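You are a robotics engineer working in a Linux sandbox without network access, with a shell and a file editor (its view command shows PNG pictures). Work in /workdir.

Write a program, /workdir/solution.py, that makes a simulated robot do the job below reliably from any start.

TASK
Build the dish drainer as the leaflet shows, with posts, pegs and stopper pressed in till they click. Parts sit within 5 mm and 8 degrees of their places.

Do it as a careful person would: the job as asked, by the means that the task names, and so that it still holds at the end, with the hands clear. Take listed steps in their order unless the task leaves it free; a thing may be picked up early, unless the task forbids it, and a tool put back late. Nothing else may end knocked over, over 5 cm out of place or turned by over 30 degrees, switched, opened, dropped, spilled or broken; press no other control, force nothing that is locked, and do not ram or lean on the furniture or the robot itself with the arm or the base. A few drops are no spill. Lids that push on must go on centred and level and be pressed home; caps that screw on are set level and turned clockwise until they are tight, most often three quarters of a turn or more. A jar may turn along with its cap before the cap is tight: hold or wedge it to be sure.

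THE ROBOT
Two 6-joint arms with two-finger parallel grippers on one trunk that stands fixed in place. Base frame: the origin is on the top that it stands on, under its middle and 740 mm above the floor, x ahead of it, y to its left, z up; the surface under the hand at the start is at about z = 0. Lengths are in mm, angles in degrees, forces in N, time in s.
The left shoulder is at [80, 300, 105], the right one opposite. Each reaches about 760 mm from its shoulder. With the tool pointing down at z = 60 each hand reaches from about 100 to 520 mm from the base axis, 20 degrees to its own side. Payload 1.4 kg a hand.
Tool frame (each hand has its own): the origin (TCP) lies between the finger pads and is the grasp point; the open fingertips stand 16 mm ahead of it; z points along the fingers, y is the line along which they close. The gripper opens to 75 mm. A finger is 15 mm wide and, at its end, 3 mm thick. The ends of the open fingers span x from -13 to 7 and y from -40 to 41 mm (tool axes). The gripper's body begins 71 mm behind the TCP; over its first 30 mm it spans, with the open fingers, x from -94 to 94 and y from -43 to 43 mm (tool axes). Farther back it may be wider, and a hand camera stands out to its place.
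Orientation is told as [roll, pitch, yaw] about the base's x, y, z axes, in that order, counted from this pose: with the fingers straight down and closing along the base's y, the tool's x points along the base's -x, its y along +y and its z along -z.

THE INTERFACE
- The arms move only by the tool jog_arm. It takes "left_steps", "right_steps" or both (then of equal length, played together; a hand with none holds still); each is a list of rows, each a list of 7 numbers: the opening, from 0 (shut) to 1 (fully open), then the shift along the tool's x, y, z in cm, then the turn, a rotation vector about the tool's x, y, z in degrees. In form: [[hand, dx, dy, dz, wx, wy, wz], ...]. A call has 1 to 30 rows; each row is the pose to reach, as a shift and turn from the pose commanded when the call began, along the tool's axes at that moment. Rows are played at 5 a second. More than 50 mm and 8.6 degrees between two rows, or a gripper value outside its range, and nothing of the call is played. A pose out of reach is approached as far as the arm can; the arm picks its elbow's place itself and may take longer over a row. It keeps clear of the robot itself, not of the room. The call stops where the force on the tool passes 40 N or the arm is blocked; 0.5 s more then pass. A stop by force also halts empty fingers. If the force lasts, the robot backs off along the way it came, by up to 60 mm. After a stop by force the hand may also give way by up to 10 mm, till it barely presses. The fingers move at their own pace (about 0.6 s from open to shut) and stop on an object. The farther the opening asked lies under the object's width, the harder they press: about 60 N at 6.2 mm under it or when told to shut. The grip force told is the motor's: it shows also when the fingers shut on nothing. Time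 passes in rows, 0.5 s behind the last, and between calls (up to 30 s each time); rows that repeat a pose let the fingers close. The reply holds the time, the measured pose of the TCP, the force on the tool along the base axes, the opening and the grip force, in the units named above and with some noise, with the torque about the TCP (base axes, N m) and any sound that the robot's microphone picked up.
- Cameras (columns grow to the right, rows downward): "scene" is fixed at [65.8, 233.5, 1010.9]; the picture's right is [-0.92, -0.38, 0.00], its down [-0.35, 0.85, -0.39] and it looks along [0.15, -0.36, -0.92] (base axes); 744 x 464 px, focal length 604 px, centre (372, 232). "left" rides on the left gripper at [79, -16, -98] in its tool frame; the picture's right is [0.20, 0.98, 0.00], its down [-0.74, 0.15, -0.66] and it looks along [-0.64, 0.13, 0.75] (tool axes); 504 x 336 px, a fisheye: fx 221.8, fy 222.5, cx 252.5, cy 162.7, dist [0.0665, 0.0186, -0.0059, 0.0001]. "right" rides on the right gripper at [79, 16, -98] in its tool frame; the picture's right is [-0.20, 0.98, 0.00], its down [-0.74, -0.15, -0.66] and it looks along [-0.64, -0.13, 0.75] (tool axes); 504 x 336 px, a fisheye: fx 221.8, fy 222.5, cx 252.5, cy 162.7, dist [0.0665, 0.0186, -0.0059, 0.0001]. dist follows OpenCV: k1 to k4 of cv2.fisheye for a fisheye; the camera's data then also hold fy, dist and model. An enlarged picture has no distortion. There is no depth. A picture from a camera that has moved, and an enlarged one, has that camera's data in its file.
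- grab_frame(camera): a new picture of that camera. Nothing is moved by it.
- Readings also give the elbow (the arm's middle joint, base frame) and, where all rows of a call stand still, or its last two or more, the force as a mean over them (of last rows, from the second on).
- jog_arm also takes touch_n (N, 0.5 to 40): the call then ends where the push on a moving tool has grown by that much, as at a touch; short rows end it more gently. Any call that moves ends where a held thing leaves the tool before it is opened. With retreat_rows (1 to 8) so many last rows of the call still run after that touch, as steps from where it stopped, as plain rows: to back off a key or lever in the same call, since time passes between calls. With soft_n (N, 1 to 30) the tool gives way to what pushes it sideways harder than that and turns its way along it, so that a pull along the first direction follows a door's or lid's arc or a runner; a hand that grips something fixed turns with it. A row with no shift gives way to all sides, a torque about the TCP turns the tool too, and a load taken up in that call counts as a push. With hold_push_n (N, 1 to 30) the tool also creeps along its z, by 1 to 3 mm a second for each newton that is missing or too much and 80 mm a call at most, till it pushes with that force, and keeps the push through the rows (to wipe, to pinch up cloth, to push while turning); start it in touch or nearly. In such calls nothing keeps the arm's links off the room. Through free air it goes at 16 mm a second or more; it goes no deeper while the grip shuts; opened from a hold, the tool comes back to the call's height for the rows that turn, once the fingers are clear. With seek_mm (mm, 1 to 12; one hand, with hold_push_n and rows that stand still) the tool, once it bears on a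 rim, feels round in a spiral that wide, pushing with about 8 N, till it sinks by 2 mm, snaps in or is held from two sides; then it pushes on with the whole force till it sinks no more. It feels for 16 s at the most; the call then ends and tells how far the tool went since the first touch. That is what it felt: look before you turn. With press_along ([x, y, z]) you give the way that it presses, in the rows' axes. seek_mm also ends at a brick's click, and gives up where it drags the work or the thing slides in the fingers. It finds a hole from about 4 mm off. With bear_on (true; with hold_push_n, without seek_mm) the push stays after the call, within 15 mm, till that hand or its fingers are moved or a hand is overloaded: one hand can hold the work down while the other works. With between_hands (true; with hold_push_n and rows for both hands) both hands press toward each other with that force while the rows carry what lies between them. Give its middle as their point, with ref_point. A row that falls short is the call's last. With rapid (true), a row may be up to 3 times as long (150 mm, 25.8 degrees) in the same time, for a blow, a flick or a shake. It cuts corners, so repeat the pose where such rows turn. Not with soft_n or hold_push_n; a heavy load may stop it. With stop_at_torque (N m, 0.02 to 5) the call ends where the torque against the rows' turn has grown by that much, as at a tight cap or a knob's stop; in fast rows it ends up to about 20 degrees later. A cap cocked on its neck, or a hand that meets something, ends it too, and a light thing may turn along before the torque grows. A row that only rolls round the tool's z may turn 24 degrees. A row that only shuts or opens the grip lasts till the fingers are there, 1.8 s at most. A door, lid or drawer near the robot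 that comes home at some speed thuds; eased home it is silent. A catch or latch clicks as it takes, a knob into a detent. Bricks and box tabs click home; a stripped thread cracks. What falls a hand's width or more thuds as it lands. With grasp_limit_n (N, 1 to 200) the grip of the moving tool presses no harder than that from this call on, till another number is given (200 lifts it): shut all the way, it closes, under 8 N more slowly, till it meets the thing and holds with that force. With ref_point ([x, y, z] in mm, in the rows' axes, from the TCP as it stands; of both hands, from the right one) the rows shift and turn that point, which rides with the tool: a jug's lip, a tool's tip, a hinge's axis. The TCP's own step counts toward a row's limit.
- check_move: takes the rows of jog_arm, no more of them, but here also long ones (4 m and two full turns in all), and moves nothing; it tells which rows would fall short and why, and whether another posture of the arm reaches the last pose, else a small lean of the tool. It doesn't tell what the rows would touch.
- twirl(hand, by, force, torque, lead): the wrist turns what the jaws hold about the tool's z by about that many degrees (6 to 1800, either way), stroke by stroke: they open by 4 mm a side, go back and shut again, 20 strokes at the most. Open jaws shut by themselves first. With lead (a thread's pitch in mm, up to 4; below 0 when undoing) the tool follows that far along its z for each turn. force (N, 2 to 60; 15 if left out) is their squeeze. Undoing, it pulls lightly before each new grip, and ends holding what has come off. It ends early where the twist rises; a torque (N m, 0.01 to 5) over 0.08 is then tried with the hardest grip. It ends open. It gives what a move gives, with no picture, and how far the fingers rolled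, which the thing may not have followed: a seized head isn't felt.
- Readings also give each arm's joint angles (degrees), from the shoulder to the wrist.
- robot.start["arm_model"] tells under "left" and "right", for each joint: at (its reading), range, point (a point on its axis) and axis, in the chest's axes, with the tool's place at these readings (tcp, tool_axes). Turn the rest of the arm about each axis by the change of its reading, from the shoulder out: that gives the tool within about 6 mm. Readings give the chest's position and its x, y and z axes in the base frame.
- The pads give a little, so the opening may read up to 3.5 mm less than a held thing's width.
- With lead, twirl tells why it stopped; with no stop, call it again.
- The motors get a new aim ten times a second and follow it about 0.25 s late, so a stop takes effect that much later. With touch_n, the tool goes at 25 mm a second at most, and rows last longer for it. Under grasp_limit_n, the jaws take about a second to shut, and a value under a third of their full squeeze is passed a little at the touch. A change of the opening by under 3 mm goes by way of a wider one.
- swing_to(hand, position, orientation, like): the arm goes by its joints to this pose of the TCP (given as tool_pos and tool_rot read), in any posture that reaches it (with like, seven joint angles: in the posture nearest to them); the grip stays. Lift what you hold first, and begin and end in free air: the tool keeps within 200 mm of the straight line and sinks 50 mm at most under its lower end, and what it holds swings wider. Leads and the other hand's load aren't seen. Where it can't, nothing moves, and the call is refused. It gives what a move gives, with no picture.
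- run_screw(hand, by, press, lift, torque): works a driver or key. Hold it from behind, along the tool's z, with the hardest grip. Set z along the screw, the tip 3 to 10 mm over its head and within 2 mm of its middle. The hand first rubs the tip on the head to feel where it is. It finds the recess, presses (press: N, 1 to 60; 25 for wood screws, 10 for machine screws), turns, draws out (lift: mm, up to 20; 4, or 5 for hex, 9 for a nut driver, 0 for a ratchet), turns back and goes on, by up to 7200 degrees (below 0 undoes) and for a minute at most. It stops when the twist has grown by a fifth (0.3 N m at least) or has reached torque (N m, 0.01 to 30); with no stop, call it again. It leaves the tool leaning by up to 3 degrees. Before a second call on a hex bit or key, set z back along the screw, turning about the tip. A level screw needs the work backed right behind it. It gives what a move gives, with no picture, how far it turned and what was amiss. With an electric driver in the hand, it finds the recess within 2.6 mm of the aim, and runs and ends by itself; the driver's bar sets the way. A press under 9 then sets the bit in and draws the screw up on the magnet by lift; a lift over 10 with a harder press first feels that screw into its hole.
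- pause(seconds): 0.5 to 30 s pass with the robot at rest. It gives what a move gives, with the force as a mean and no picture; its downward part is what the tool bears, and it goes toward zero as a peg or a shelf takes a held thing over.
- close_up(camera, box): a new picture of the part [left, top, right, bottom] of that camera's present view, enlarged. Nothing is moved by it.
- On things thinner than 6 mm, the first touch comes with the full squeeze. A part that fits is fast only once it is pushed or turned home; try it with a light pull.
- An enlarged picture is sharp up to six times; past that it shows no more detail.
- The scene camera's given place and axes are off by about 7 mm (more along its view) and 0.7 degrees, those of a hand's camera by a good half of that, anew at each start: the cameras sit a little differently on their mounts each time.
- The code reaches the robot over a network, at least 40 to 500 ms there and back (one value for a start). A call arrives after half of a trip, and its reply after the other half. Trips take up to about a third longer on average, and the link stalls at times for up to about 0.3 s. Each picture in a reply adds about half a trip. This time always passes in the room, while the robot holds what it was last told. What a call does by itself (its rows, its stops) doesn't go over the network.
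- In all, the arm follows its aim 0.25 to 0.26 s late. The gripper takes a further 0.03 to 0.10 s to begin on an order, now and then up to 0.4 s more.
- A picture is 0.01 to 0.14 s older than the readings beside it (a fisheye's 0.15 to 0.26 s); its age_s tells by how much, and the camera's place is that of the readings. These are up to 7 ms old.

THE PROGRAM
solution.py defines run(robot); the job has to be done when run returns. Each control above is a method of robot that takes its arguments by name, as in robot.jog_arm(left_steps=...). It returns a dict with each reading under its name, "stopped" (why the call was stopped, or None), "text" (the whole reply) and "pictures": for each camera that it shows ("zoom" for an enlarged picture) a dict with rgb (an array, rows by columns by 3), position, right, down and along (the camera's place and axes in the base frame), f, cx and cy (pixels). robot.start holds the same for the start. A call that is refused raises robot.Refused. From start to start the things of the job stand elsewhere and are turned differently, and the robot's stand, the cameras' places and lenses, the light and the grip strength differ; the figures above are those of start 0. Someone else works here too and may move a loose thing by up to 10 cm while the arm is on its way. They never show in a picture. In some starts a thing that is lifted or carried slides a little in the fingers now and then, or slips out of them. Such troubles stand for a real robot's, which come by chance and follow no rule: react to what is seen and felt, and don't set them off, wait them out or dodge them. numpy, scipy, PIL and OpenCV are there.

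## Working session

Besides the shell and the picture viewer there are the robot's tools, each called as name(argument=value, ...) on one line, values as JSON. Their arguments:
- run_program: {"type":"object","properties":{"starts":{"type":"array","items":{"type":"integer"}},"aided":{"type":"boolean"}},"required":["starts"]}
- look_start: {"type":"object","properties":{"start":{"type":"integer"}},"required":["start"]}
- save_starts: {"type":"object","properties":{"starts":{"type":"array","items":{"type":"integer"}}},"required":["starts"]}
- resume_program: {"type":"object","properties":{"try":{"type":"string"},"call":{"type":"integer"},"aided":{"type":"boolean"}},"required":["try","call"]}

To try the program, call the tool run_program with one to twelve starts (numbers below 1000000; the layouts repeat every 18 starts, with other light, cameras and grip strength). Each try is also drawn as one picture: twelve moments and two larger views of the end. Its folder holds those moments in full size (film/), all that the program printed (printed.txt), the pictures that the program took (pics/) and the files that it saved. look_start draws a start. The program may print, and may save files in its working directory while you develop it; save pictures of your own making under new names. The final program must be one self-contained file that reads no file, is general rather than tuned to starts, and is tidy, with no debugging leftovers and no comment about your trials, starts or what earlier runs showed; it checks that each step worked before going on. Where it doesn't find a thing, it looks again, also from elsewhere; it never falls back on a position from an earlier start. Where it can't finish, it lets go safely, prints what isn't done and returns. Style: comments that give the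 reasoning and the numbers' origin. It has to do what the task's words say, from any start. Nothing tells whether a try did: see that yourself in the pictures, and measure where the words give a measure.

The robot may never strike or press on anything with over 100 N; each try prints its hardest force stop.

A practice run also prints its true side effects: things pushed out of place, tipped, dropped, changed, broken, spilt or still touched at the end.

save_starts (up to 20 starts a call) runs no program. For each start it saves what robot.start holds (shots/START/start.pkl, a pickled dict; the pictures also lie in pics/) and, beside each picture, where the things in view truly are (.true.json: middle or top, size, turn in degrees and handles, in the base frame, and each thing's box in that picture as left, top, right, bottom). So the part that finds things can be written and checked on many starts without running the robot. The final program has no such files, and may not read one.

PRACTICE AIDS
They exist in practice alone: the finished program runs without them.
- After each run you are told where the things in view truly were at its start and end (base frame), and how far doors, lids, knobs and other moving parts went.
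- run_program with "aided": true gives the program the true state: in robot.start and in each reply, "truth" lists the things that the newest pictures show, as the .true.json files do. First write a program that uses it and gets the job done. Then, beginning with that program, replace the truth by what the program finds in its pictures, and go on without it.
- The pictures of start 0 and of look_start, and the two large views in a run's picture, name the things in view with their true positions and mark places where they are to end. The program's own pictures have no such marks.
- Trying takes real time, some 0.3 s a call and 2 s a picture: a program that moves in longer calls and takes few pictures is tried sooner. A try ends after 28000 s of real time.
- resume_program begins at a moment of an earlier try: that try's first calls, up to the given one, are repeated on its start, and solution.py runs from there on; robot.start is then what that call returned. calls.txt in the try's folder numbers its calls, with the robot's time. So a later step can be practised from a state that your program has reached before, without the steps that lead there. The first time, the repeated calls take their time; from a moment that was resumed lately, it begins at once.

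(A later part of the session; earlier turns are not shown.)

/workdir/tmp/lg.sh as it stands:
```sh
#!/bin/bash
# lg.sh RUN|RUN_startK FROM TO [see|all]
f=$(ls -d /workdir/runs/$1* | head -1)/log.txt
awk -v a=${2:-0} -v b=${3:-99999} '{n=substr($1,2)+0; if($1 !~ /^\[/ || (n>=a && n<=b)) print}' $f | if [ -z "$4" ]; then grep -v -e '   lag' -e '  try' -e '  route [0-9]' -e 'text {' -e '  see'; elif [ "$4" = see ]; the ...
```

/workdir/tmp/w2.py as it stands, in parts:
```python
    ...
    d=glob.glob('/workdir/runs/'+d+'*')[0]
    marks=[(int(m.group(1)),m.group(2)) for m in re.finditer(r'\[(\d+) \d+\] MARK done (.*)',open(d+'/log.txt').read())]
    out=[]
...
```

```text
Stopped: stopped in row 7 (right hand): the force on the tool passed its limit at 47 N (the readings are from after the stop); the commanded pose is now the measured one
Not mounted: hoop, cup, long rail, long rail, short rail, short rail

start 103: the program ran to its end; ended at 1753 s after 763 calls; force stops 0; side effects: none; picture: runs/025_start103/film.png
truly, at the start (base frame, mm): drip tray middle [385.0, -305.0, 11.0], turned -84.0 degrees; plate hoop middle [316.0, -556.0, 47.0], turned 3.0 degrees; plate hoop middle [351.0, -554.0, 47.0], turned 3.0 degrees; plate hoop middle [387.0, -553.0, 47.0], turned 3.0 degrees; plate hoop middle [423.0, -551.0, 47.0], turned 3.0 degrees; plate hoop middle [459.0, -549.0, 47.0], turned 3.0 degrees; plate hoop middle [495.0, -548.0, 47.0], turned 3.0 degrees; cutlery cup middle [229.0, -651.0, 40.0], turned -49.0 degrees; cutlery cup middle [374.0, -653.0, 40.0], turned 92.0 degrees; long rail middle [215.0, -447.0, 7.0], turned -92.0 degrees; short rail middle [425.0, -104.0, 7.0], turned -4.0 degrees; long rail middle [104.0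, -517.0, 7.0], turned 70.0 degrees; short rail middle [350.0, -51.0, 7.0], turned -2.0 degrees; corner post middle [219.0, 15.0, 50.0], turned 86.0 degrees; corner post middle [263.0, 12.0, 50.0], turned 86.0 degrees; corner post middle [306.0, 9.0, 50.0], turned 86.0 degrees
truly, at the end (base frame, mm): drip tray middle [387.0, -308.0, 11.0], turned -83.0 degrees; plate hoop middle [390.0, -325.0, 47.0], turned 97.0 degrees; plate hoop middle [386.0, -298.0, 47.0], turned 97.0 degrees; plate hoop middle [383.0, -274.0, 47.0], turned 97.0 degrees; plate hoop middle [380.0, -245.0, 47.0], turned 97.0 degrees; plate hoop middle [438.0, -615.0, 17.0], turned -53.0 degrees; plate hoop middle [377.0, -218.0, 47.0], turned 97.0 degrees; cutlery cup middle [365.0, -415.0, 45.0], turned -83.0 degrees; cutlery cup middle [434.0, -407.0, 45.0], turned 98.0 degrees; long rail middle [470.0, -299.0, 68.0], turned 97.0 degrees; short rail middle [449.0, -367.0, 88.0], turned 17.0 degrees; long rail middle [306.0, -317.0, 68.0], turned 97.0 degrees; short rail middle [405.0, -450.0, 82.0], turned 6.0 degrees; corner post middle [487.0, -440.0, 50.0], turned 62.0 degrees; corner post middle [322.0, -460.0, 50.0], turned 46.0 degrees; corner post middle [453.0, -156.0, 50.0], turned 97.0 degrees
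hoop: the hoop slipped out of the fingers
hoop: the fingers missed the hoop
hoop: the hoop slipped out of the fingers
hoop: no way to take the hoop
cup: the cup slipped out of the fingers
cup: no free way for the left arm
cup: no free way for the left arm
cup: no free way for the left arm
cup: no free way for the left arm
cup: no free way for the left arm
cup: no free way for the left arm
long rail: no free way for the left arm
long rail: no free way for the left arm
long rail: no free way for the left arm
long rail: no free way for the left arm
long rail: no free way for the left arm
long rail: no free way for the left arm
long rail: no free way for the left arm
long rail: no free way for the left arm
long rail: no free way for the left arm
long rail: no free way for the left arm
long rail: no free way for the left arm
long rail: no free way for the left arm
long rail: no free way for the left arm
long rail: no free way for the left arm
hoop: no way to take the hoop
short rail: the short rail slipped out of the fingers
short rail: not found: short rail
short rail: no way to take the short rail
Not mounted: hoop, cup, cup, short rail

start 104: the program ran to its end; ended at 2358 s after 827 calls; force stops 3, the hardest at 61 N; side effects: dr peg0 on the floor; dr tray is still touched; picture: runs/025_start104/film.png
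truly, at the start (base frame, mm): drip tray middle [410.0, -50.0, 11.0], turned -91.0 degrees; plate hoop middle [332.0, -341.0, 47.0], turned -2.0 degrees; plate hoop middle [368.0, -342.0, 47.0], turned -2.0 degrees; plate hoop middle [404.0, -344.0, 47.0], turned -2.0 degrees; plate hoop middle [440.0, -345.0, 47.0], turned -2.0 degrees; plate hoop middle [476.0, -347.0, 47.0], turned -2.0 degrees; plate hoop middle [512.0, -348.0, 47.0], turned -2.0 degrees; cutlery cup middle [240.0, -395.0, 40.0], turned -68.0 degrees; cutlery cup middle [44.0, -156.0, 40.0], turned -39.0 degrees; long rail middle [215.0, -47.0, 7.0], turned 92.0 degrees; short rail middle [403.0, 144.0, 7.0], turned 3.0 degrees; long rail middle [276.0, -21.0, 7.0], turned -90.0 degrees; short rail middle [396.0, 188.0, 7.0], turned -3.0 degrees; corner post middle [209.0, 239.0, 50.0], turned 91.0 degrees; corner post middle [253.0, 240.0, 50.0], turned 91.0 degrees; corner post middle [297.0, 240.0, 50.0], turned 91.0 degrees
truly, at the end (base frame, mm): drip tray middle [214.0, -217.0, 22.0], turned -163.0 degrees; plate hoop middle [196.0, -227.0, 59.0], turned 16.0 degrees; plate hoop middle [222.0, -219.0, 59.0], turned 16.0 degrees; plate hoop middle [248.0, -211.0, 59.0], turned 16.0 degrees; plate hoop middle [304.0, -237.0, 25.0], turned -21.0 degrees; plate hoop middle [274.0, -204.0, 59.0], turned 16.0 degrees; plate hoop middle [300.0, -196.0, 59.0], turned 16.0 degrees; cutlery cup middle [240.0, -395.0, 40.0], turned -68.0 degrees; cutlery cup middle [225.0, 5.0, 54.0], turned -36.0 degrees; long rail middle [215.0, -40.0, 7.0], turned 92.0 degrees; short rail middle [403.0, 144.0, 7.0], turned 3.0 degrees; long rail middle [248.0, -18.0, 7.0], turned -82.0 degrees; short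 rail middle [396.0, 188.0, 7.0], turned -3.0 degrees; corner post middle [54.0, -182.0, 70.0], turned -57.0 degrees; corner post middle [101.0, -341.0, 51.0], turned -59.0 degrees; corner post middle [376.0, -259.0, 53.0], turned 8.0 degrees
hoop: the hoop slipped out of the fingers
hoop: not found: hoop
hoop: no way to take the hoop
peg: the peg slipped out of the fingers
peg: something holds the right arm back
peg: something holds the left arm back
peg: not found: long rail
peg: not found: long rail
peg: the tray has been moved
peg: the tray has been moved
peg: something holds the left arm back
cup: not found: peg
cup: no free way for the right arm
cup: the tray has been moved
cup: stopped in row 15 (right hand): the force on the tool passed its limit at 61 N (the readings are from after the stop); the commanded pose is now the measured one
cup: stopped in row 4 (right hand): the force on the tool passed its limit at 46 N (the readings are from after the stop); the commanded pose is now the measured one
cup: stopped in row 9 (right hand): the force on the tool passed its limit at 48 N (the readings are from after the stop); the commanded pose is now the measured one
cup: something holds the right arm back
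cup: the tray has been moved
cup: not where it was: cup
cup: no way to take the cup
long rail: no way to take the long rail
long rail: no way to take the long rail
hoop: not found: long rail, long rail, hoop, peg
hoop: no way to take the hoop
peg: no way to take the peg
cup: no way to take the cup
cup: no way to take the cup
long rail: no way to take the long rail
long rail: no way to take the long rail
Not mounted: hoop, peg, cup, cup, long rail, long rail, short rail, short rail

start 105: the program ran to its end; ended at 1094 s after 410 calls; force stops 0; side effects: wf spout tipped; wf spout was pushed out of place; dr tray is still touched; picture: runs/025_start105/film.png
truly, at the start (base frame, mm): drip tray middle [405.0, -304.0, 11.0], turned -88.0 degrees; plate hoop middle [310.0, -614.0, 47.0], turned 8.0 degrees; plate hoop middle [346.0, -609.0, 47.0], turned 8.0 degrees; plate hoop middle [382.0, -604.0, 47.0], turned 8.0 degrees; plate hoop middle [417.0, -599.0, 47.0], turned 8.0 degrees; plate hoop middle [453.0, -594.0, 47.0], turned 8.0 degrees; plate hoop middle [489.0, -589.0, 47.0], turned 8.0 degrees; cutlery cup middle [242.0, -557.0, 40.0], turned -3.0 degrees; cutlery cup middle [104.0, -528.0, 40.0], turned 157.0 degrees; long rail middle [171.0, -322.0, 7.0], turned -87.0 degrees; short rail middle [402.0, -105.0, 7.0], turned -2.0 degrees; long rail middle [247.0, -306.0, 7.0], turned -91.0 degrees; short rail middle [162.0, -94.0, 7.0], turned 165.0 degrees; corner post middle [287.0, -11.0, 50.0], turned 90.0 degrees; corner post middle [331.0, -11.0, 50.0], turned 90.0 degrees; corner post middle [375.0, -11.0, 50.0], turned 90.0 degrees
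truly, at the end (base frame, mm): drip tray middle [156.0, 12.0, 67.0], turned 4.0 degrees; plate hoop middle [158.0, 11.0, 106.0], turned -176.0 degrees; plate hoop middle [132.0, 9.0, 98.0], turned -176.0 degrees; plate hoop middle [107.0, 7.0, 89.0], turned -176.0 degrees; plate hoop middle [81.0, 5.0, 81.0], turned -176.0 degrees; plate hoop middle [56.0, 3.0, 72.0], turned -176.0 degrees; plate hoop middle [562.0, -346.0, 35.0], turned -178.0 degrees; cutlery cup middle [242.0, -557.0, 40.0], turned -3.0 degrees; cutlery cup middle [104.0, -528.0, 40.0], turned 157.0 degrees; long rail middle [171.0, -322.0, 7.0], turned -87.0 degrees; short rail middle [403.0, -81.0, 7.0], turned -15.0 degrees; long rail middle [247.0, -306.0, 7.0], turned -91.0 degrees; short rail middle [137.0, -131.0, 7.0], turned 163.0 degrees; corner post middle [60.0, 94.0, 43.0], turned 120.0 degrees; corner post middle [349.0, 52.0, 8.0], turned -109.0 degrees; corner post middle [407.0, 55.0, 8.0], turned -126.0 degrees
stopper: the stopper slipped out of the fingers
stopper: not where it was: stopper
stopper: not where it was: stopper
stopper: something holds the right arm back
stopper: something holds the right arm back
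stopper: not where it was: stopper
stopper: not where it was: stopper
hoop: the hoop slipped out of the fingers
hoop: not found: hoop
hoop: no way to take the hoop
post: injected
post: something holds the right arm back
post: the post slipped out of the fingers
post: not found: tray
Stopped: there is no tray
Not mounted: stopper, hoop, post, post, post, post, peg, peg, cup, cup, long rail, long rail, short rail, short rail

start 106: the program ran to its end; ended at 1333 s after 759 calls; force stops 0; side effects: dr cup0 is still touched; picture: runs/025_start106/film.png
truly, at the start (base frame, mm): drip tray middle [412.0, -256.0, 11.0], turned -87.0 degrees; plate hoop middle [307.0, -591.0, 47.0], turned -9.0 degrees; plate hoop middle [342.0, -597.0, 47.0], turned -9.0 degrees; plate hoop middle [378.0, -603.0, 47.0], turned -9.0 degrees; plate hoop middle [413.0, -609.0, 47.0], turned -9.0 degrees; plate hoop middle [449.0, -615.0, 47.0], turned -9.0 degrees; plate hoop middle [484.0, -621.0, 47.0], turned -9.0 degrees; cutlery cup middle [89.0, -445.0, 40.0], turned 64.0 degrees; cutlery cup middle [202.0, -629.0, 40.0], turned 146.0 degrees; long rail middle [199.0, -303.0, 7.0], turned -92.0 degrees; short rail middle [132.0, -161.0, 7.0], turned -96.0 degrees; long rail middle [261.0, -317.0, 7.0], turned -84.0 degrees; short rail middle [396.0, -66.0, 7.0], turned 0.0 degrees; corner post middle [146.0, -22.0, 50.0], turned 91.0 degrees; corner post middle [190.0, -22.0, 50.0], turned 91.0 degrees; corner post middle [234.0, -21.0, 50.0], turned 91.0 degrees
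truly, at the end (base frame, mm): drip tray middle [412.0, -256.0, 11.0], turned -87.0 degrees; plate hoop middle [406.0, -139.0, 47.0], turned 93.0 degrees; plate hoop middle [407.0, -166.0, 47.0], turned 93.0 degrees; plate hoop middle [409.0, -192.0, 47.0], turned 93.0 degrees; plate hoop middle [410.0, -219.0, 47.0], turned 93.0 degrees; plate hoop middle [412.0, -246.0, 47.0], turned 93.0 degrees; plate hoop middle [413.0, -273.0, 47.0], turned 93.0 degrees; cutlery cup middle [129.0, -572.0, 83.0], turned -96.0 degrees; cutlery cup middle [450.0, -358.0, 45.0], turned -88.0 degrees; long rail middle [199.0, -303.0, 7.0], turned -92.0 degrees; short rail middle [132.0, -161.0, 7.0], turned -96.0 degrees; long rail middle [261.0, -317.0, 7.0], turned -84.0 degrees; short rail middle [396.0, -66.0, 7.0], turned 0.0 degrees; corner post middle [501.0, -395.0, 50.0], turned -12.0 degrees; corner post middle [335.0, -403.0, 50.0], turned -50.0 degrees; corner post middle [488.0, -109.0, 50.0], turned 93.0 degrees
ped in row 7 (right hand): the arm was blocked (forearm on something outside); the commanded pose is now the measured one
cup: stopped in row 3 (right hand): the arm was blocked (forearm on something outside); the commanded pose is now the measured one
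cup: stopped in row 7 (right hand): the arm was blocked (forearm on something outside); the commanded pose is now the measured one
long rail: stopped in row 7 (right hand): the arm was blocked (forearm on something outside); the commanded pose is now the measured one
long rail: stopped in row 7 (right hand): the arm was blocked (forearm on something outside); the commanded pose is now the measured one
long rail: stopped in row 6 (right hand): the arm was blocked (forearm on something outside); the commanded pose is now the measured one
long rail: stopped in row 7 (right hand): the arm was blocked (forearm on something outside); the commanded pose is now the measured one
long rail: stopped in row 6 (right hand): the arm was blocked (forearm on something outside); the commanded pose is now the measured one
long rail: stopped in row 7 (right hand): the arm was blocked (forearm on something outside); the commanded pose is now the measured one
long rail: stopped in row 3 (right hand): the arm was blocked (forearm on something outside); the commanded pose is now the measured one
long rail: stopped in row 6 (right hand): the arm was blocked (forearm on something outside); the commanded pose is now the measured one
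long rail: stopped in row 6 (right hand): the arm was blocked (forearm on something outside); the commanded pose is now the measured one
long rail: stopped in row 7 (right hand): the arm was blocked (forearm on something outside); the commanded pose is now the measured one
long rail: stopped in row 7 (right hand): the arm was blocked (forearm on something outside); the commanded pose is now the measured one
long rail: stopped in row 6 (right hand): the arm was blocked (forearm on something outside); the commanded pose is now the measured one
long rail: stopped in row 7 (right hand): the arm was blocked (forearm on something outside); the commanded pose is now the measured one
long rail: stopped in row 7 (right hand): the arm was blocked (forearm on something outside); the commanded pose is now the measured one
Stopped: stopped in row 6 (right hand): the arm was blocked (forearm on something outside); the commanded pose is now the measured one
Not mounted: cup, long rail, long rail, short rail, short rail

start 107: the program ran to its end; ended at 1172 s after 512 calls; force stops 0; side effects: none; picture: runs/025_start107/film.png
truly, at the start (base frame, mm): drip tray middle [364.0, -259.0, 11.0], turned -90.0 degrees; plate hoop middle [236.0, -557.0, 47.0], turned 2.0 degrees; plate hoop middle [272.0, -556.0, 47.0], turned 2.0 degrees; plate hoop middle [307.0, -555.0, 47.0], turned 2.0 degrees; plate hoop middle [343.0, -554.0, 47.0], turned 2.0 degrees; plate hoop middle [379.0, -553.0, 47.0], turned 2.0 degrees; plate hoop middle [415.0, -552.0, 47.0], turned 2.0 degrees; cutlery cup middle [144.0, -433.0, 40.0], turned -10.0 degrees; cutlery cup middle [96.0, -579.0, 40.0], turned 125.0 degrees; long rail middle [168.0, -171.0, 7.0], turned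 84.0 degrees; short rail middle [326.0, -54.0, 7.0], turned -2.0 degrees; long rail middle [225.0, -279.0, 7.0], turned -88.0 degrees; short rail middle [350.0, -10.0, 7.0], turned 2.0 degrees; corner post middle [218.0, 56.0, 50.0], turned 90.0 degrees; corner post middle [262.0, 57.0, 50.0], turned 90.0 degrees; corner post middle [306.0, 57.0, 50.0], turned 90.0 degrees
truly, at the end (base frame, mm): drip tray middle [364.0, -260.0, 11.0], turned -90.0 degrees; plate hoop middle [365.0, -142.0, 47.0], turned 90.0 degrees; plate hoop middle [349.0, -206.0, 38.0], turned 116.0 degrees; plate hoop middle [364.0, -253.0, 47.0], turned 90.0 degrees; plate hoop middle [365.0, -220.0, 47.0], turned 90.0 degrees; plate hoop middle [365.0, -198.0, 47.0], turned 90.0 degrees; plate hoop middle [364.0, -166.0, 47.0], turned 90.0 degrees; cutlery cup middle [397.0, -363.0, 45.0], turned -90.0 degrees; cutlery cup middle [329.0, -362.0, 45.0], turned -90.0 degrees; long rail middle [447.0, -259.0, 68.0], turned 90.0 degrees; short rail middle [326.0, -54.0, 7.0], turned -2.0 degrees; long rail middle [447.0, -250.0, 25.0], turned 102.0 degrees; short rail middle [350.0, -10.0, 7.0], turned 2.0 degrees; corner post middle [447.0, -403.0, 50.0], turned 61.0 degrees; corner post middle [281.0, -402.0, 50.0], turned 53.0 degrees; corner post middle [448.0, -117.0, 50.0], turned 90.0 degrees
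stopper: the stopper slipped out of the fingers
hoop: the hoop slipped out of the fingers
hoop: the hoop slipped out of the fingers
cup: not where it was: cup
long rail: the long rail slipped out of the fingers
long rail: no way to take the long rail
long rail: no way to take the long rail
Not mounted: hoop, hoop, hoop, long rail, short rail, short rail

start 108: the program ran to its end; ended at 1342 s after 594 calls; force stops 0; side effects: none; picture: runs/025_start108/film.png
truly, at the start (base frame, mm): drip tray middle [406.0, -110.0, 11.0], turned -93.0 degrees; plate hoop middle [303.0, -387.0, 47.0], turned 8.0 degrees; plate hoop middle [339.0, -382.0, 47.0], turned 8.0 degrees; plate hoop middle [375.0, -377.0, 47.0], turned 8.0 degrees; plate hoop middle [410.0, -372.0, 47.0], turned 8.0 degrees; plate hoop middle [446.0, -367.0, 47.0], turned 8.0 degrees; plate hoop middle [482.0, -362.0, 47.0], turned 8.0 degrees; cutlery cup middle [122.0, -25.0, 40.0], turned -28.0 degrees; cutlery cup middle [116.0, -112.0, 40.0], turned -62.0 degrees; long rail middle [231.0, -123.0, 7.0], turned -90.0 degrees; short rail middle [414.0, 89.0, 7.0], turned -6.0 degrees; long rail middle [267.0, -110.0, 7.0], turned -90.0 degrees; short rail middle [396.0, 134.0, 7.0], turned 0.0 degrees; corner post middle [230.0, 187.0, 50.0], turned 94.0 degrees; corner post middle [274.0, 190.0, 50.0], turned 94.0 degrees; corner post middle [318.0, 193.0, 50.0], turned 94.0 degrees
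truly, at the end (base frame, mm): drip tray middle [416.0, -105.0, 11.0], turned -91.0 degrees; plate hoop middle [415.0, -122.0, 47.0], turned 89.0 degrees; plate hoop middle [416.0, -92.0, 47.0], turned 89.0 degrees; plate hoop middle [417.0, -69.0, 47.0], turned 89.0 degrees; plate hoop middle [417.0, -42.0, 47.0], turned 89.0 degrees; plate hoop middle [418.0, -14.0, 47.0], turned 89.0 degrees; plate hoop middle [418.0, 13.0, 47.0], turned 89.0 degrees; cutlery cup middle [448.0, -210.0, 45.0], turned -91.0 degrees; cutlery cup middle [379.0, -208.0, 45.0], turned -91.0 degrees; long rail middle [499.0, -106.0, 68.0], turned -91.0 degrees; short rail middle [419.0, 38.0, 82.0], turned -1.0 degrees; long rail middle [333.0, -103.0, 68.0], turned -91.0 degrees; short rail middle [413.0, -248.0, 82.0], turned -1.0 degrees; corner post middle [496.0, -250.0, 50.0], turned 18.0 degrees; corner post middle [330.0, -246.0, 50.0], turned 19.0 degrees; corner post middle [502.0, 36.0, 50.0], turned -168.0 degrees
post: injected
post: the post slipped out of the fingers
post: injected
peg: the peg slipped out of the fingers
short rail: not where it was: short rail
The dish drainer is built.

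start 109: the program ran to its end; ended at 1168 s after 482 calls; force stops 0; side effects: dr tray is still touched; picture: runs/025_start109/film.png
truly, at the start (base frame, mm): drip tray middle [419.0, -106.0, 11.0], turned -90.0 degrees; plate hoop middle [270.0, -339.0, 47.0], turned -2.0 degrees; plate hoop middle [306.0, -340.0, 47.0], turned -2.0 degrees; plate hoop middle [342.0, -341.0, 47.0], turned -2.0 degrees; plate hoop middle [378.0, -343.0, 47.0], turned -2.0 degrees; plate hoop middle [414.0, -344.0, 47.0], turned -2.0 degrees; plate hoop middle [450.0, -346.0, 47.0], turned -2.0 degrees; cutlery cup middle [147.0, -405.0, 40.0], turned 76.0 degrees; cutlery cup middle [575.0, -408.0, 40.0], turned 144.0 degrees; long rail middle [205.0, -93.0, 7.0], turned -95.0 degrees; short rail middle [396.0, 87.0, 7.0], turned 0.0 degrees; long rail middle [109.0, -84.0, 7.0], turned 85.0 degrees; short rail middle [338.0, 142.0, 7.0], turned 2.0 degrees; corner post middle [278.0, 190.0, 50.0], turned 90.0 degrees; corner post middle [322.0, 190.0, 50.0], turned 90.0 degrees; corner post middle [366.0, 190.0, 50.0], turned 90.0 degrees
truly, at the end (base frame, mm): drip tray middle [153.0, -25.0, 37.0], turned -69.0 degrees; plate hoop middle [129.0, 58.0, 79.0], turned 110.0 degrees; plate hoop middle [138.0, 32.0, 78.0], turned 110.0 degrees; plate hoop middle [315.0, -441.0, 5.0], turned -8.0 degrees; plate hoop middle [148.0, 7.0, 76.0], turned 110.0 degrees; plate hoop middle [158.0, -18.0, 74.0], turned 110.0 degrees; plate hoop middle [167.0, -43.0, 72.0], turned 110.0 degrees; cutlery cup middle [147.0, -405.0, 40.0], turned 76.0 degrees; cutlery cup middle [575.0, -408.0, 40.0], turned 144.0 degrees; long rail middle [214.0, -94.0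, 7.0], turned -91.0 degrees; short rail middle [396.0, 87.0, 7.0], turned 0.0 degrees; long rail middle [109.0, -84.0, 7.0], turned 85.0 degrees; short rail middle [338.0, 142.0, 7.0], turned 2.0 degrees; corner post middle [288.0, -127.0, 53.0], turned -74.0 degrees; corner post middle [136.0, -188.0, 80.0], turned 43.0 degrees; corner post middle [185.0, 139.0, 72.0], turned 100.0 degrees
stopper: the stopper slipped out of the fingers
hoop: the hoop slipped out of the fingers
hoop: no way to take the hoop
post: the post slipped out of the fingers
peg: the peg slipped out of the fingers
peg: something holds the right arm back
peg: not found: tray, peg
peg: not found: long rail
Stopped: there is no tray
Not mounted: hoop, peg, peg, cup, cup, long rail, long rail, short rail, short rail

start 110: the program ran to its end; ended at 1867 s after 829 calls; force stops 0; side effects: none; picture: runs/025_start110/film.png
truly, at the start (base frame, mm): drip tray middle [411.0, -210.0, 11.0], turned -90.0 degrees; plate hoop middle [346.0, -503.0, 47.0], turned 3.0 degrees; plate hoop middle [382.0, -501.0, 47.0], turned 3.0 degrees; plate hoop middle [418.0, -500.0, 47.0], turned 3.0 degrees; plate hoop middle [454.0, -498.0, 47.0], turned 3.0 degrees; plate hoop middle [490.0, -496.0, 47.0], turned 3.0 degrees; plate hoop middle [526.0, -495.0, 47.0], turned 3.0 degrees; cutlery cup middle [248.0, -504.0, 40.0], turned -86.0 degrees; cutlery cup middle [142.0, -475.0, 40.0], turned -129.0 degrees; long rail middle [189.0, -218.0, 7.0], turned -95.0 degrees; short rail middle [308.0, -9.0, 7.0], turned -175.0 degrees; long rail middle [256.0, -258.0, 7.0], turned -84.0 degrees; short rail middle [408.0, 54.0, 7.0], turned -8.0 degrees; corner post middle [296.0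, 122.0, 50.0], turned 87.0 degrees; corner post middle [340.0, 120.0, 50.0], turned 87.0 degrees; corner post middle [384.0, 118.0, 50.0], turned 87.0 degrees
truly, at the end (base frame, mm): drip tray middle [419.0, -208.0, 11.0], turned -89.0 degrees; plate hoop middle [418.0, -171.0, 47.0], turned 90.0 degrees; plate hoop middle [419.0, -225.0, 47.0], turned 91.0 degrees; plate hoop middle [419.0, -198.0, 47.0], turned 91.0 degrees; plate hoop middle [140.0, 46.0, 42.0], turned 165.0 degrees; plate hoop middle [418.0, -144.0, 47.0], turned 91.0 degrees; plate hoop middle [419.0, -116.0, 47.0], turned 91.0 degrees; cutlery cup middle [387.0, -313.0, 45.0], turned -88.0 degrees; cutlery cup middle [453.0, -311.0, 45.0], turned -89.0 degrees; long rail middle [517.0, -210.0, 44.0], turned 84.0 degrees; short rail middle [418.0, -64.0, 76.0], turned -179.0 degrees; long rail middle [336.0, -209.0, 68.0], turned -90.0 degrees; short rail middle [420.0, -350.0, 84.0], turned 1.0 degrees; corner post middle [503.0, -350.0, 50.0], turned 6.0 degrees; corner post middle [337.0, -352.0, 50.0], turned 0.0 degrees; corner post middle [500.0, -64.0, 50.0], turned 30.0 degrees
hoop: the hoop slipped out of the fingers
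hoop: not found: hoop
hoop: the hoop does not go in
hoop: the hoop does not go in
hoop: no way to take the hoop
peg: the peg slipped out of the fingers
cup: injected
long rail: the long rail slipped out of the fingers
short rail: the short rail slipped out of the fingers
short rail: no free way for the right arm
hoop: not found: hoop
hoop: no way to take the hoop
Not mounted: hoop

start 111: the program ran to its end; ended at 2344 s after 1062 calls; force stops 4, the hardest at 57 N; side effects: none; picture: runs/025_start111/film.png
truly, at the start (base frame, mm): drip tray middle [354.0, -351.0, 11.0], turned -86.0 degrees; plate hoop middle [259.0, -601.0, 47.0], turned 3.0 degrees; plate hoop middle [295.0, -599.0, 47.0], turned 3.0 degrees; plate hoop middle [331.0, -597.0, 47.0], turned 3.0 degrees; plate hoop middle [366.0, -595.0, 47.0], turned 3.0 degrees; plate hoop middle [402.0, -594.0, 47.0], turned 3.0 degrees; plate hoop middle [438.0, -592.0, 47.0], turned 3.0 degrees; cutlery cup middle [96.0, -581.0, 40.0], turned 134.0 degrees; cutlery cup middle [315.0, -706.0, 40.0], turned 88.0 degrees; long rail middle [181.0, -360.0, 7.0], turned -89.0 degrees; short rail middle [-14.0, -210.0, 7.0], turned -90.0 degrees; long rail middle [217.0, -360.0, 7.0], turned -90.0 degrees; short rail middle [349.0, -130.0, 7.0], turned -1.0 degrees; corner post middle [231.0, -61.0, 50.0], turned 94.0 degrees; corner post middle [275.0, -58.0, 50.0], turned 94.0 degrees; corner post middle [319.0, -55.0, 50.0], turned 94.0 degrees
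truly, at the end (base frame, mm): drip tray middle [392.0, -193.0, 18.0], turned -92.0 degrees; plate hoop middle [392.0, -214.0, 54.0], turned 88.0 degrees; plate hoop middle [305.0, -441.0, 11.0], turned -54.0 degrees; plate hoop middle [392.0, -187.0, 55.0], turned 88.0 degrees; plate hoop middle [269.0, -459.0, 5.0], turned 97.0 degrees; plate hoop middle [423.0, -378.0, 16.0], turned -90.0 degrees; plate hoop middle [370.0, -451.0, 5.0], turned 155.0 degrees; cutlery cup middle [421.0, -301.0, 48.0], turned -92.0 degrees; cutlery cup middle [58.0, -697.0, 26.0], turned -30.0 degrees; long rail middle [181.0, -360.0, 7.0], turned -89.0 degrees; short rail middle [-14.0, -210.0, 7.0], turned -90.0 degrees; long rail middle [210.0, -360.0, 7.0], turned -93.0 degrees; short rail middle [363.0, -23.0, 7.0], turned 13.0 degrees; corner post middle [469.0, -341.0, 50.0], turned 43.0 degrees; corner post middle [303.0, -334.0, 52.0], turned 42.0 degrees; corner post middle [482.0, -55.0, 62.0], turned 81.0 degrees
ocked (forearm on something outside); the commanded pose is now the measured one
long rail: stopped in row 7 (right hand): the arm was blocked (forearm on something outside); the commanded pose is now the measured one
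long rail: stopped in row 7 (right hand): the arm was blocked (forearm on something outside); the commanded pose is now the measured one
long rail: stopped in row 6 (right hand): the arm was blocked (forearm on something outside); the commanded pose is now the measured one
long rail: stopped in row 7 (right hand): the arm was blocked (forearm on something outside); the commanded pose is now the measured one
long rail: stopped in row 7 (right hand): the arm was blocked (forearm on something outside); the commanded pose is now the measured one
long rail: stopped in row 6 (right hand): the arm was blocked (forearm on something outside); the commanded pose is now the measured one
long rail: stopped in row 5 (right hand): the arm was blocked (forearm on something outside); the commanded pose is now the measured one
long rail: stopped in row 7 (right hand): the arm was blocked (forearm on something outside); the commanded pose is now the measured one
long rail: stopped in row 7 (right hand): the arm was blocked (forearm on something outside); the commanded pose is now the measured one
long rail: stopped in row 4 (right hand): the arm was blocked (forearm on something outside); the commanded pose is now the measured one
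long rail: stopped in row 6 (right hand): the arm was blocked (forearm on something outside); the commanded pose is now the measured one
long rail: stopped in row 7 (right hand): the arm was blocked (forearm on something outside); the commanded pose is now the measured one
hoop: stopped in row 7 (right hand): the arm was blocked (forearm on something outside); the commanded pose is now the measured one
hoop: stopped in row 8 (right hand): the arm was blocked (forearm on something outside); the commanded pose is now the measured one
hoop: stopped in row 8 (right hand): the arm was blocked (forearm on something outside); the commanded pose is now the measured one
hoop: the cup slipped out of the fingers
hoop: no free way for the right arm
hoop: stopped in row 3 (right hand): the held thing left the tool; the commanded pose is now the measured one
hoop: no free way for the right arm
peg: no free way for the right arm
peg: not found: tray
Stopped: there is no tray
Not mounted: hoop, peg, cup, long rail, long rail, short rail, short rail
```

```bash
cd /workdir; for d in runs/025_*; do echo "== $d"; grep -e INJECT -e "MARK done" -e TROUBLE -e HANDOVER -e "SET DOWN" $d/log.txt | sed -e 's/MARK done/D/; s/ slipped out of the fingers/ SLIP/; s/TROUBLE/T/; s/stopped in row [0-9]* //; s/; the commanded.*//; s/(the readings.*//' | awk '{n=substr($1,2); $1="";$2=""; if($3=="PLAN"){$0=" HO " $5}; if($0==last){c++} else {if(c)printf "x%d",c+1; c=0; printf "%s[%s]%s", (index($0,"INJECT")?"\n":" "), n, substr($0,2,46)}; last=$0} END{print ""}' | sed -E 's/ \[[0-9]+\] D [0-9]+ [a-z]+( rail)?/./g; s/  +/ /g' | cut -c1-420; done
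```

```text
== runs/025_start100
 [18] T not where it was: stopper [41]HO left.
[68] INJECT hoop [ 422.65 -203.4 112.52] [71] T the hoop SLIP [100]HO left...
[177] INJECT hoop [400.77 -11.55 35.99] [180] T the hoop SLIP.
[208] INJECT hoop [401.51 17.43 35.29] [211] T the hoop SLIP.
[243] INJECT hoop [401.65 44.86 38.58] [246] T the hoop SLIP.......
[375] INJECT cup [ 434.53 -177.7 133.07] [378] T the cup SLIP [401] T no free way for the right armx2 [411] SET DOWN True [124.45 27.84 80.26] [ 0.02 0.2. [456]HO left...
[535] INJECT short rail [476.84 -60.63 146.38] [538] T the short rail SLIP [597] T not found: short rail [608] SET DOWN True [202.5 65.31 18.25] [ 0.08 -0.7. [638] T no way to take the short rail. [698] T not found: short rail... [705] T no way to take the short rail.
== runs/025_start101
 [18] T not where it was: stopper [40]HO left [52] T the fingers missed the stopper [55]HO left [68]HO right.
[98] INJECT hoop [ 350.7 -505.39 107. ] [101] T the hoop SLIP [154] T not found: hoop..... [262] T no way to take the hoop.
[270] INJECT post [296.19 -48.99 95.64] [273] T the post SLIP [294] T the fingers missed the post [323]HO right.
[350] INJECT post [297.71 -20.31 110.29] [353] T the post SLIP [375] T the fingers missed the post [400]HO right.
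[438] INJECT post [312.16 -7.65 96.47] [441] T the post SLIP [463] T the fingers missed the post [488]HO right...
[557] INJECT peg [ 442.58 -185.12 114.27] [560] T the peg SLIP [586]HO right..
[675] INJECT cup [ 254.64 -586.63 140.45] [678] T the cup SLIP [697]HO left [708] SET DOWN True [ 180.23 -148.93 50.59] [-0.43 [709] T no free way for the left arm [713] SET DOWN True [ 180.2 -149.16 50.67] [-0.42 - [713] T no free way for the left arm [716] SET DOWN True [ 180.2 -149.02 50.62] [-0.42 - [716] T no free way for the left arm [719] SET DOWN True [269.11 -90.18 50.65] [ 1. -0.0 [719] T no free way for th
== runs/025_start102
......
[143] INJECT hoop [436.05 21.55 79.26] [146] T the hoop SLIP [173]HO right.
[211] INJECT post [405.08 49.88 114.19] [214] T the post SLIP [243]HO right...
[308] INJECT post [312.31 34.78 34.68] [311] T injected..
[365] INJECT peg [ 313.76 -158.01 129.34] [368] T the peg SLIP [387]HO right.
[419] INJECT cup [ 318.81 -216.9 42.89] [422] T the cup SLIP. [466] SET DOWN True [179.48 180.08 52.06] [-0.71 0. [471] T something holds the right arm back [477] SET DOWN True [179.47 180.08 52.07] [-0.71 0. [481] T something holds the right arm back [486] SET DOWN True [179.48 180.09 52.08] [-0.71 0. [489] T something holds the right arm back [494] SET DOWN True [179.48 180.11 52.09] [-0.71 0. [497] T something hol
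== runs/025_start103
...
[79] INJECT hoop [ 386.23 -270.31 125.56] [82] T the hoop SLIP [108] T the fingers missed the hoop [134]HO left..
[189] INJECT hoop [ 465.31 -550.92 103.12] [192] T the hoop SLIP. [241] T no way to take the hoop........
[401] INJECT cup [ 320.9 -439.05 139.79] [404] T the cup SLIP [426]HO left [436] SET DOWN True [ 211.1 -151.47 51.08] [ 0.63 - [437] T no free way for the left arm [442] SET DOWN True [ 211.04 -151.47 51.16] [ 0.64 [442] T no free way for the left arm [446] SET DOWN True [ 210.38 -181.73 51.18] [ 0.33 [446] T no free way for the left arm [450] SET DOWN True [ 210.34 -181.73 51.19] [ 0.33 [450] T no free way for the l
[671] INJECT short rail [ 435. -403.89 149.24] [674] T the short rail SLIP [730] T not found: short rail. [758] T no way to take the short rail.
== runs/025_start104
....
[106] INJECT hoop [397.52 21.99 58.05] [109] T the hoop SLIP [167] T not found: hoop.. [221] T no way to take the hoop.....
[301] INJECT peg [477.37 -57.01 62.11] [304] T the peg SLIP. [345] T something holds the right arm back [362]HO left [368] T something holds the left arm back [419] T not found: long rail [425] SET DOWN False [ 390. -210. 58.82] [ 0. 0. -1 [488] T not found: long rail [498]HO left [513] T the tray has been movedx2 [535] SET DOWN False [210. 0. 64.76] [ 0. 0. -1.] [538] T something holds the left arm back. [547] SET D
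== runs/025_start105

[28] INJECT stopper [ 412.2 -259.87 111.93] [31] T the stopper SLIP [54] T not where it was: stopperx2 [95] T something holds the right arm backx2 [119] T not where it was: stopperx2......
[245] INJECT hoop [ 530.27 -336.7 102.43] [248] T the hoop SLIP [301] T not found: hoop [305] T no way to take the hoop.
[313] INJECT post [ 514.98 -440.56 51.66] [316] T injected [331] T something holds the right arm back [336] SET DOWN False [120. 30. 68.1] [ 0.06 0.34 -0 [339] T the post SLIP [393] T not found: tray.
== runs/025_start106

[22] INJECT stopper [ 228.34 -298.36 35.84] [25] T the stopper SLIP [47]HO left [56]HO right.............
[303] INJECT cup [ 429.17 -393.48 42.99] [306] T the cup SLIP
[333] INJECT cup [ 206.16 -625.25 79.78] [336] T the cup SLIP. [381] SET DOWN True [ 118.55 -569.76 49.62] [ 0.96 [386] T (right hand): the arm was blocked (forearm [392] SET DOWN True [ 118.31 -569.88 49.67] [ 0.96 [396] T (right hand): the arm was blocked (forearm [401] SET DOWN True [ 118.19 -569.92 49.71] [ 0.96 [405] T (right hand): the arm was blocked (forearm [410] SET DOWN True [ 118.08 -569.95 49.77] [ 0.96 
== runs/025_start107

[24] INJECT stopper [468.26 -78.83 72.97] [27] T the stopper SLIP [50]HO left [59]HO right.
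[87] INJECT hoop [ 368.07 -270.54 82.75] [90] T the hoop SLIP...
[193] INJECT hoop [ 362.09 -190.27 105.76] [196] T the hoop SLIP.......... [416] T not where it was: cup.
[461] INJECT long rail [ 397.9 -253.25 123.23] [464] T the long rail SLIP. [504] T no way to take the long rail. [508] T no way to take the long rail.
== runs/025_start108
........
[176] INJECT post [ 315.34 -247.8 33.12] [179] T injected.
[223] INJECT post [331.68 188.73 56.26] [226] T the post SLIP [251]HO right [260]HO left.
[288] INJECT post [328.92 38.48 35.76] [291] T injected..
[341] INJECT peg [447.67 12.46 111.04] [344] T the peg SLIP [372]HO right [381]HO left..... [532] T not where it was: short rail..
== runs/025_start109

[37] INJECT stopper [ 437.07 -123.34 140.22] [40] T the stopper SLIP [63]HO left....
[154] INJECT hoop [ 341.38 -344.44 111.58] [157] T the hoop SLIP.. [236] T no way to take the hoop.
[245] INJECT post [328.05 154.77 109.83] [248] T the post SLIP [274]HO right....
[369] INJECT peg [ 463.94 -162.58 93.3 ] [372] T the peg SLIP [393]HO left [394] T something holds the right arm back [431] T not found: tray, peg [475] T not found: long rail.
== runs/025_start110
.
[49] INJECT hoop [ 429.02 -228.78 65.02] [52] T the hoop SLIP [106] T not found: hoop.. [198] T the hoop does not go inx2 [252] SET DOWN False [150. 30. 87.54] [ 0.09 0.33 - [280]HO left [289]HO right... [359] T no way to take the hoop.....
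[444] INJECT peg [538.66 -31.33 83.67] [447] T the peg SLIP [472]HO right...
[539] INJECT cup [ 396.46 -313.74 30.49] [542] T injected..
[620] INJECT long rail [ 350.05 -213.47 107.87] [623] T the long rail SLIP.
[668] INJECT short rail [ 407.36 -120.62 156.89] [671] T the short rail SLIP. [748] T no free way for the right arm. [821] T not found: hoop [825] T no way to take the hoop.
== runs/025_start111
..
[65] INJECT hoop [ 365.12 -339. 81.9 ] [68] T the hoop SLIP [121] T not found: hoop.
[186] INJECT hoop [ 372.01 -330.84 109.73] [189] T the hoop SLIP [214]HO left [223]HO right [259] T the hoop is not in its seat [279]HO left [291]HO right... [353] T no way to take the hoop......
[446] INJECT peg [ 321.84 -403.17 44.59] [449] T injected [472] T the tray has been moved [478] SET DOWN False [ 390. -210. 75.5] [ 0.33 0.09 [480] T something holds the right arm back [485] SET DOWN False [ 390. -210. 75.5] [ 0.33 0.09 [489] T (right hand): the force on the tool passed [494] SET DOWN False [ 390. -210. 74.98] [ 0.33 0.0 [498] T (right hand): the force on the tool passed [503] SET DOWN False [ 390. -
[631] INJECT cup [ 367.78 -566.92 48.01] [634] T the cup SLIP [652] T not where it was: cup [674] SET DOWN True [ 122.44 -570.48 44.55] [ 0.92 [679] T (right hand): the arm was blocked (forearm [685] SET DOWN True [ 122.44 -570.52 44.52] [ 0.92 [689] T (right hand): the arm was blocked (forearm [694] SET DOWN True [ 122.45 -570.53 44.49] [ 0.92 [698] T (right hand): the arm was blocked (forearm [703] SET DOWN True [ 
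```

```bash
cd /workdir; tmp/lg.sh 025_start109 369 396 | grep -v "  lead" | cut -c1-200; echo; tmp/lg.sh 025_start104 301 370 | grep -v "  lead" | cut -c1-200 | head -70
```

```text
[369 1612] INJECT peg [ 463.94 -162.58   93.3 ]
[372 1618] TROUBLE the peg slipped out of the fingers
[372 1618] MARK trouble
[377 1625]   review scene holder 0.37 125
[377 1626]   review scene short rail 0.58 71
[377 1626]   review scene hoop 0.34 64
[384 1648]  look at [ 347.24 -156.4    25.41] ['peg']
[387 1663] PLAN peg right 28.8 [10.36  0.   29.98] [-0.87  0.   -0.5 ] [ 410.86 -178.53   11.56] [-0.99 -0.02  0.11] 18 
[388 1669]  near 2.8 15.3
[390 1677]  pre [-0.77 -1.82  1.88  0.17  0.85  0.08]
[391 1681]  at [-0.74  1.05  0.37 -0.19 -0.15 -0.3 ] [-1.1  0.4  2. ]
[392 1692]  shut 18.0 [-0.74  1.14 -0.08 -0.27 -0.27 -0.29] [-3.8 -0.9  2.6]
[393 1696] PLAN peg left 4.3 [ 0.  0. 86.] [ 0.77  0.   -0.64] [ 407.87 -182.1    31.68] [-0.99 -0.03  0.14] 12 HANDOVER
[394 1710] TROUBLE something holds the right arm back
[394 1710] MARK trouble

[301 1424] INJECT peg [477.37 -57.01  62.11]
[304 1432] TROUBLE the peg slipped out of the fingers
[304 1432] MARK trouble
[310 1445]   review scene cup 0.5 62
[317 1469]  look at [477.8  -50.72   0.  ] ['peg']
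[320 1482]  look at [487.     8.68   7.98] ['peg']
[324 1502] PLAN peg left 2.6 [ 0.  0. 86.] [ 0.57  0.   -0.82] [420.88 243.95   6.38] [ 0.01 -0.    1.  ] 18 
[325 1507]  near 1.2 20.4
[327 1517]  pre [-0.5   0.07  0.17 -0.09 -0.06  0.16]
[328 1523]  at [-1.14 -0.06  0.75 -0.15 -0.24 -0.23] [-0.4  1.2  1.9]
[329 1526]  shut 13.4 [-0.98  0.33  0.46 -0.14 -0.14 -0.  ] [-0.9  1.   2.6]
[330 1529]  put cost [0.01]
[330 1529]  near 1.6 14.0
[332 1546]  tips [[-6.7, -0.9, 24.5]] 1.27
[333 1554]  aim  [[0.8, -1.0, 17.9]]
[334 1558]  tips [[-0.6, -1.3, 15.6]] 1.26
[335 1564]  aim  [[0.5, -0.5, 16.7]]
[336 1567]  tips [[-0.2, -0.5, 15.6]] 1.26
[337 1577]  pushed [[-0.5, -0.2, 5.0]] [ 0.4 -1.7  4.6] False
[338 1581]  in [[0.9, -0.4, -3.8]] [-3.2  2.  18.7] True
[341 1588] MARK done 11 peg
[342 1590]   review scene cup 0.5 62
[342 1594] PLAN peg right 26.6 [-10.36   0.    18.02] [0.87 0.   0.5 ] [489.67 -39.87   8.82] [-0.06  1.   -0.02] 10 
[343 1599]  near 2.6 5.3
[345 1607] TROUBLE something holds the right arm back
[345 1607] MARK trouble
[351 1617]   review scene cup 0.52 62
[351 1622] PLAN peg right 28.1 [-10.36   0.    18.02] [0.87 0.   0.5 ] [489.67 -39.87   8.82] [-0.06  1.   -0.02] 10 
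[352 1628]  near 2.7 5.3
[356 1641]  pre [-5.97 -3.51 -5.77  0.94 -0.29 -0.45]
[358 1647]  pre [ 0.96  1.11  0.85 -0.27  0.26  0.01]
[359 1652]  at [ 1.9   2.6   1.74 -0.57  0.26  0.29] [-0.7 -1.6  2.1]
[360 1656]  at [-0.11  0.78  0.31 -0.11  0.1   0.31] [-1.  -0.5  2.2]
[361 1671]  shut 18.1 [ 0.6   1.76 -0.06 -0.47  0.26 -0.63] [0.7 0.6 4.2]
[362 1675] PLAN peg left 6.0 [ 0.  0. 68.] [ 0.34  0.   -0.94] [493.3  -36.93  33.45] [-0.05  1.   -0.02] 12 HANDOVER
[365 1705]  near 3.3 40.0
[367 1722]  pre [  7.8  -30.41  -7.25  -2.36   0.15   4.29]
[368 1732] TROUBLE something holds the left arm back
[368 1732] MARK trouble
```

```bash
cd /workdir; wc -l src/*; cat build.sh; cat tmp/m3.py; cat tmp/lg.sh; ls runs | tail -30
```

```text
    98 src/a_base.py
   449 src/b_vision.py
   179 src/c_parts.py
   100 src/d_arm.py
   381 src/e_world.py
   267 src/f_find.py
   476 src/g_plan.py
   188 src/h_hand.py
   218 src/i_look.py
   412 src/j_job.py
  2768 total
#!/bin/bash
# build.sh MAIN : development build with the harness and an experiment's main()
cd /workdir; cat src/*.py tmp/harness.py "$1" > solution.py; python3 -m pyflakes solution.py 2>/dev/null | head; python3 -c "import ast;ast.parse(open('solution.py').read())"
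def main(robot):
    whole_job(robot)
#!/bin/bash
# lg.sh RUN|RUN_startK FROM TO [see|all]
f=$(ls -d /workdir/runs/$1* | head -1)/log.txt
awk -v a=${2:-0} -v b=${3:-99999} '{n=substr($1,2)+0; if($1 !~ /^\[/ || (n>=a && n<=b)) print}' $f | if [ -z "$4" ]; then grep -v -e '   lag' -e '  try' -e '  route [0-9]' -e 'text {' -e '  see'; elif [ "$4" = see ]; then grep -v -e '   lag' -e '  try' -e '  route [0-9]'; else cat; fi | cut -c1-230
023_start18
023_start19
023_start20
023_start22
023_start24
023_start41
024_start26
024_start27
024_start29
024_start31
024_start32
024_start33
024_start34
024_start35
024_start37
024_start38
024_start39
024_start42
025_start100
025_start101
025_start102
025_start103
025_start104
025_start105
025_start106
025_start107
025_start108
025_start109
025_start110
025_start111
```

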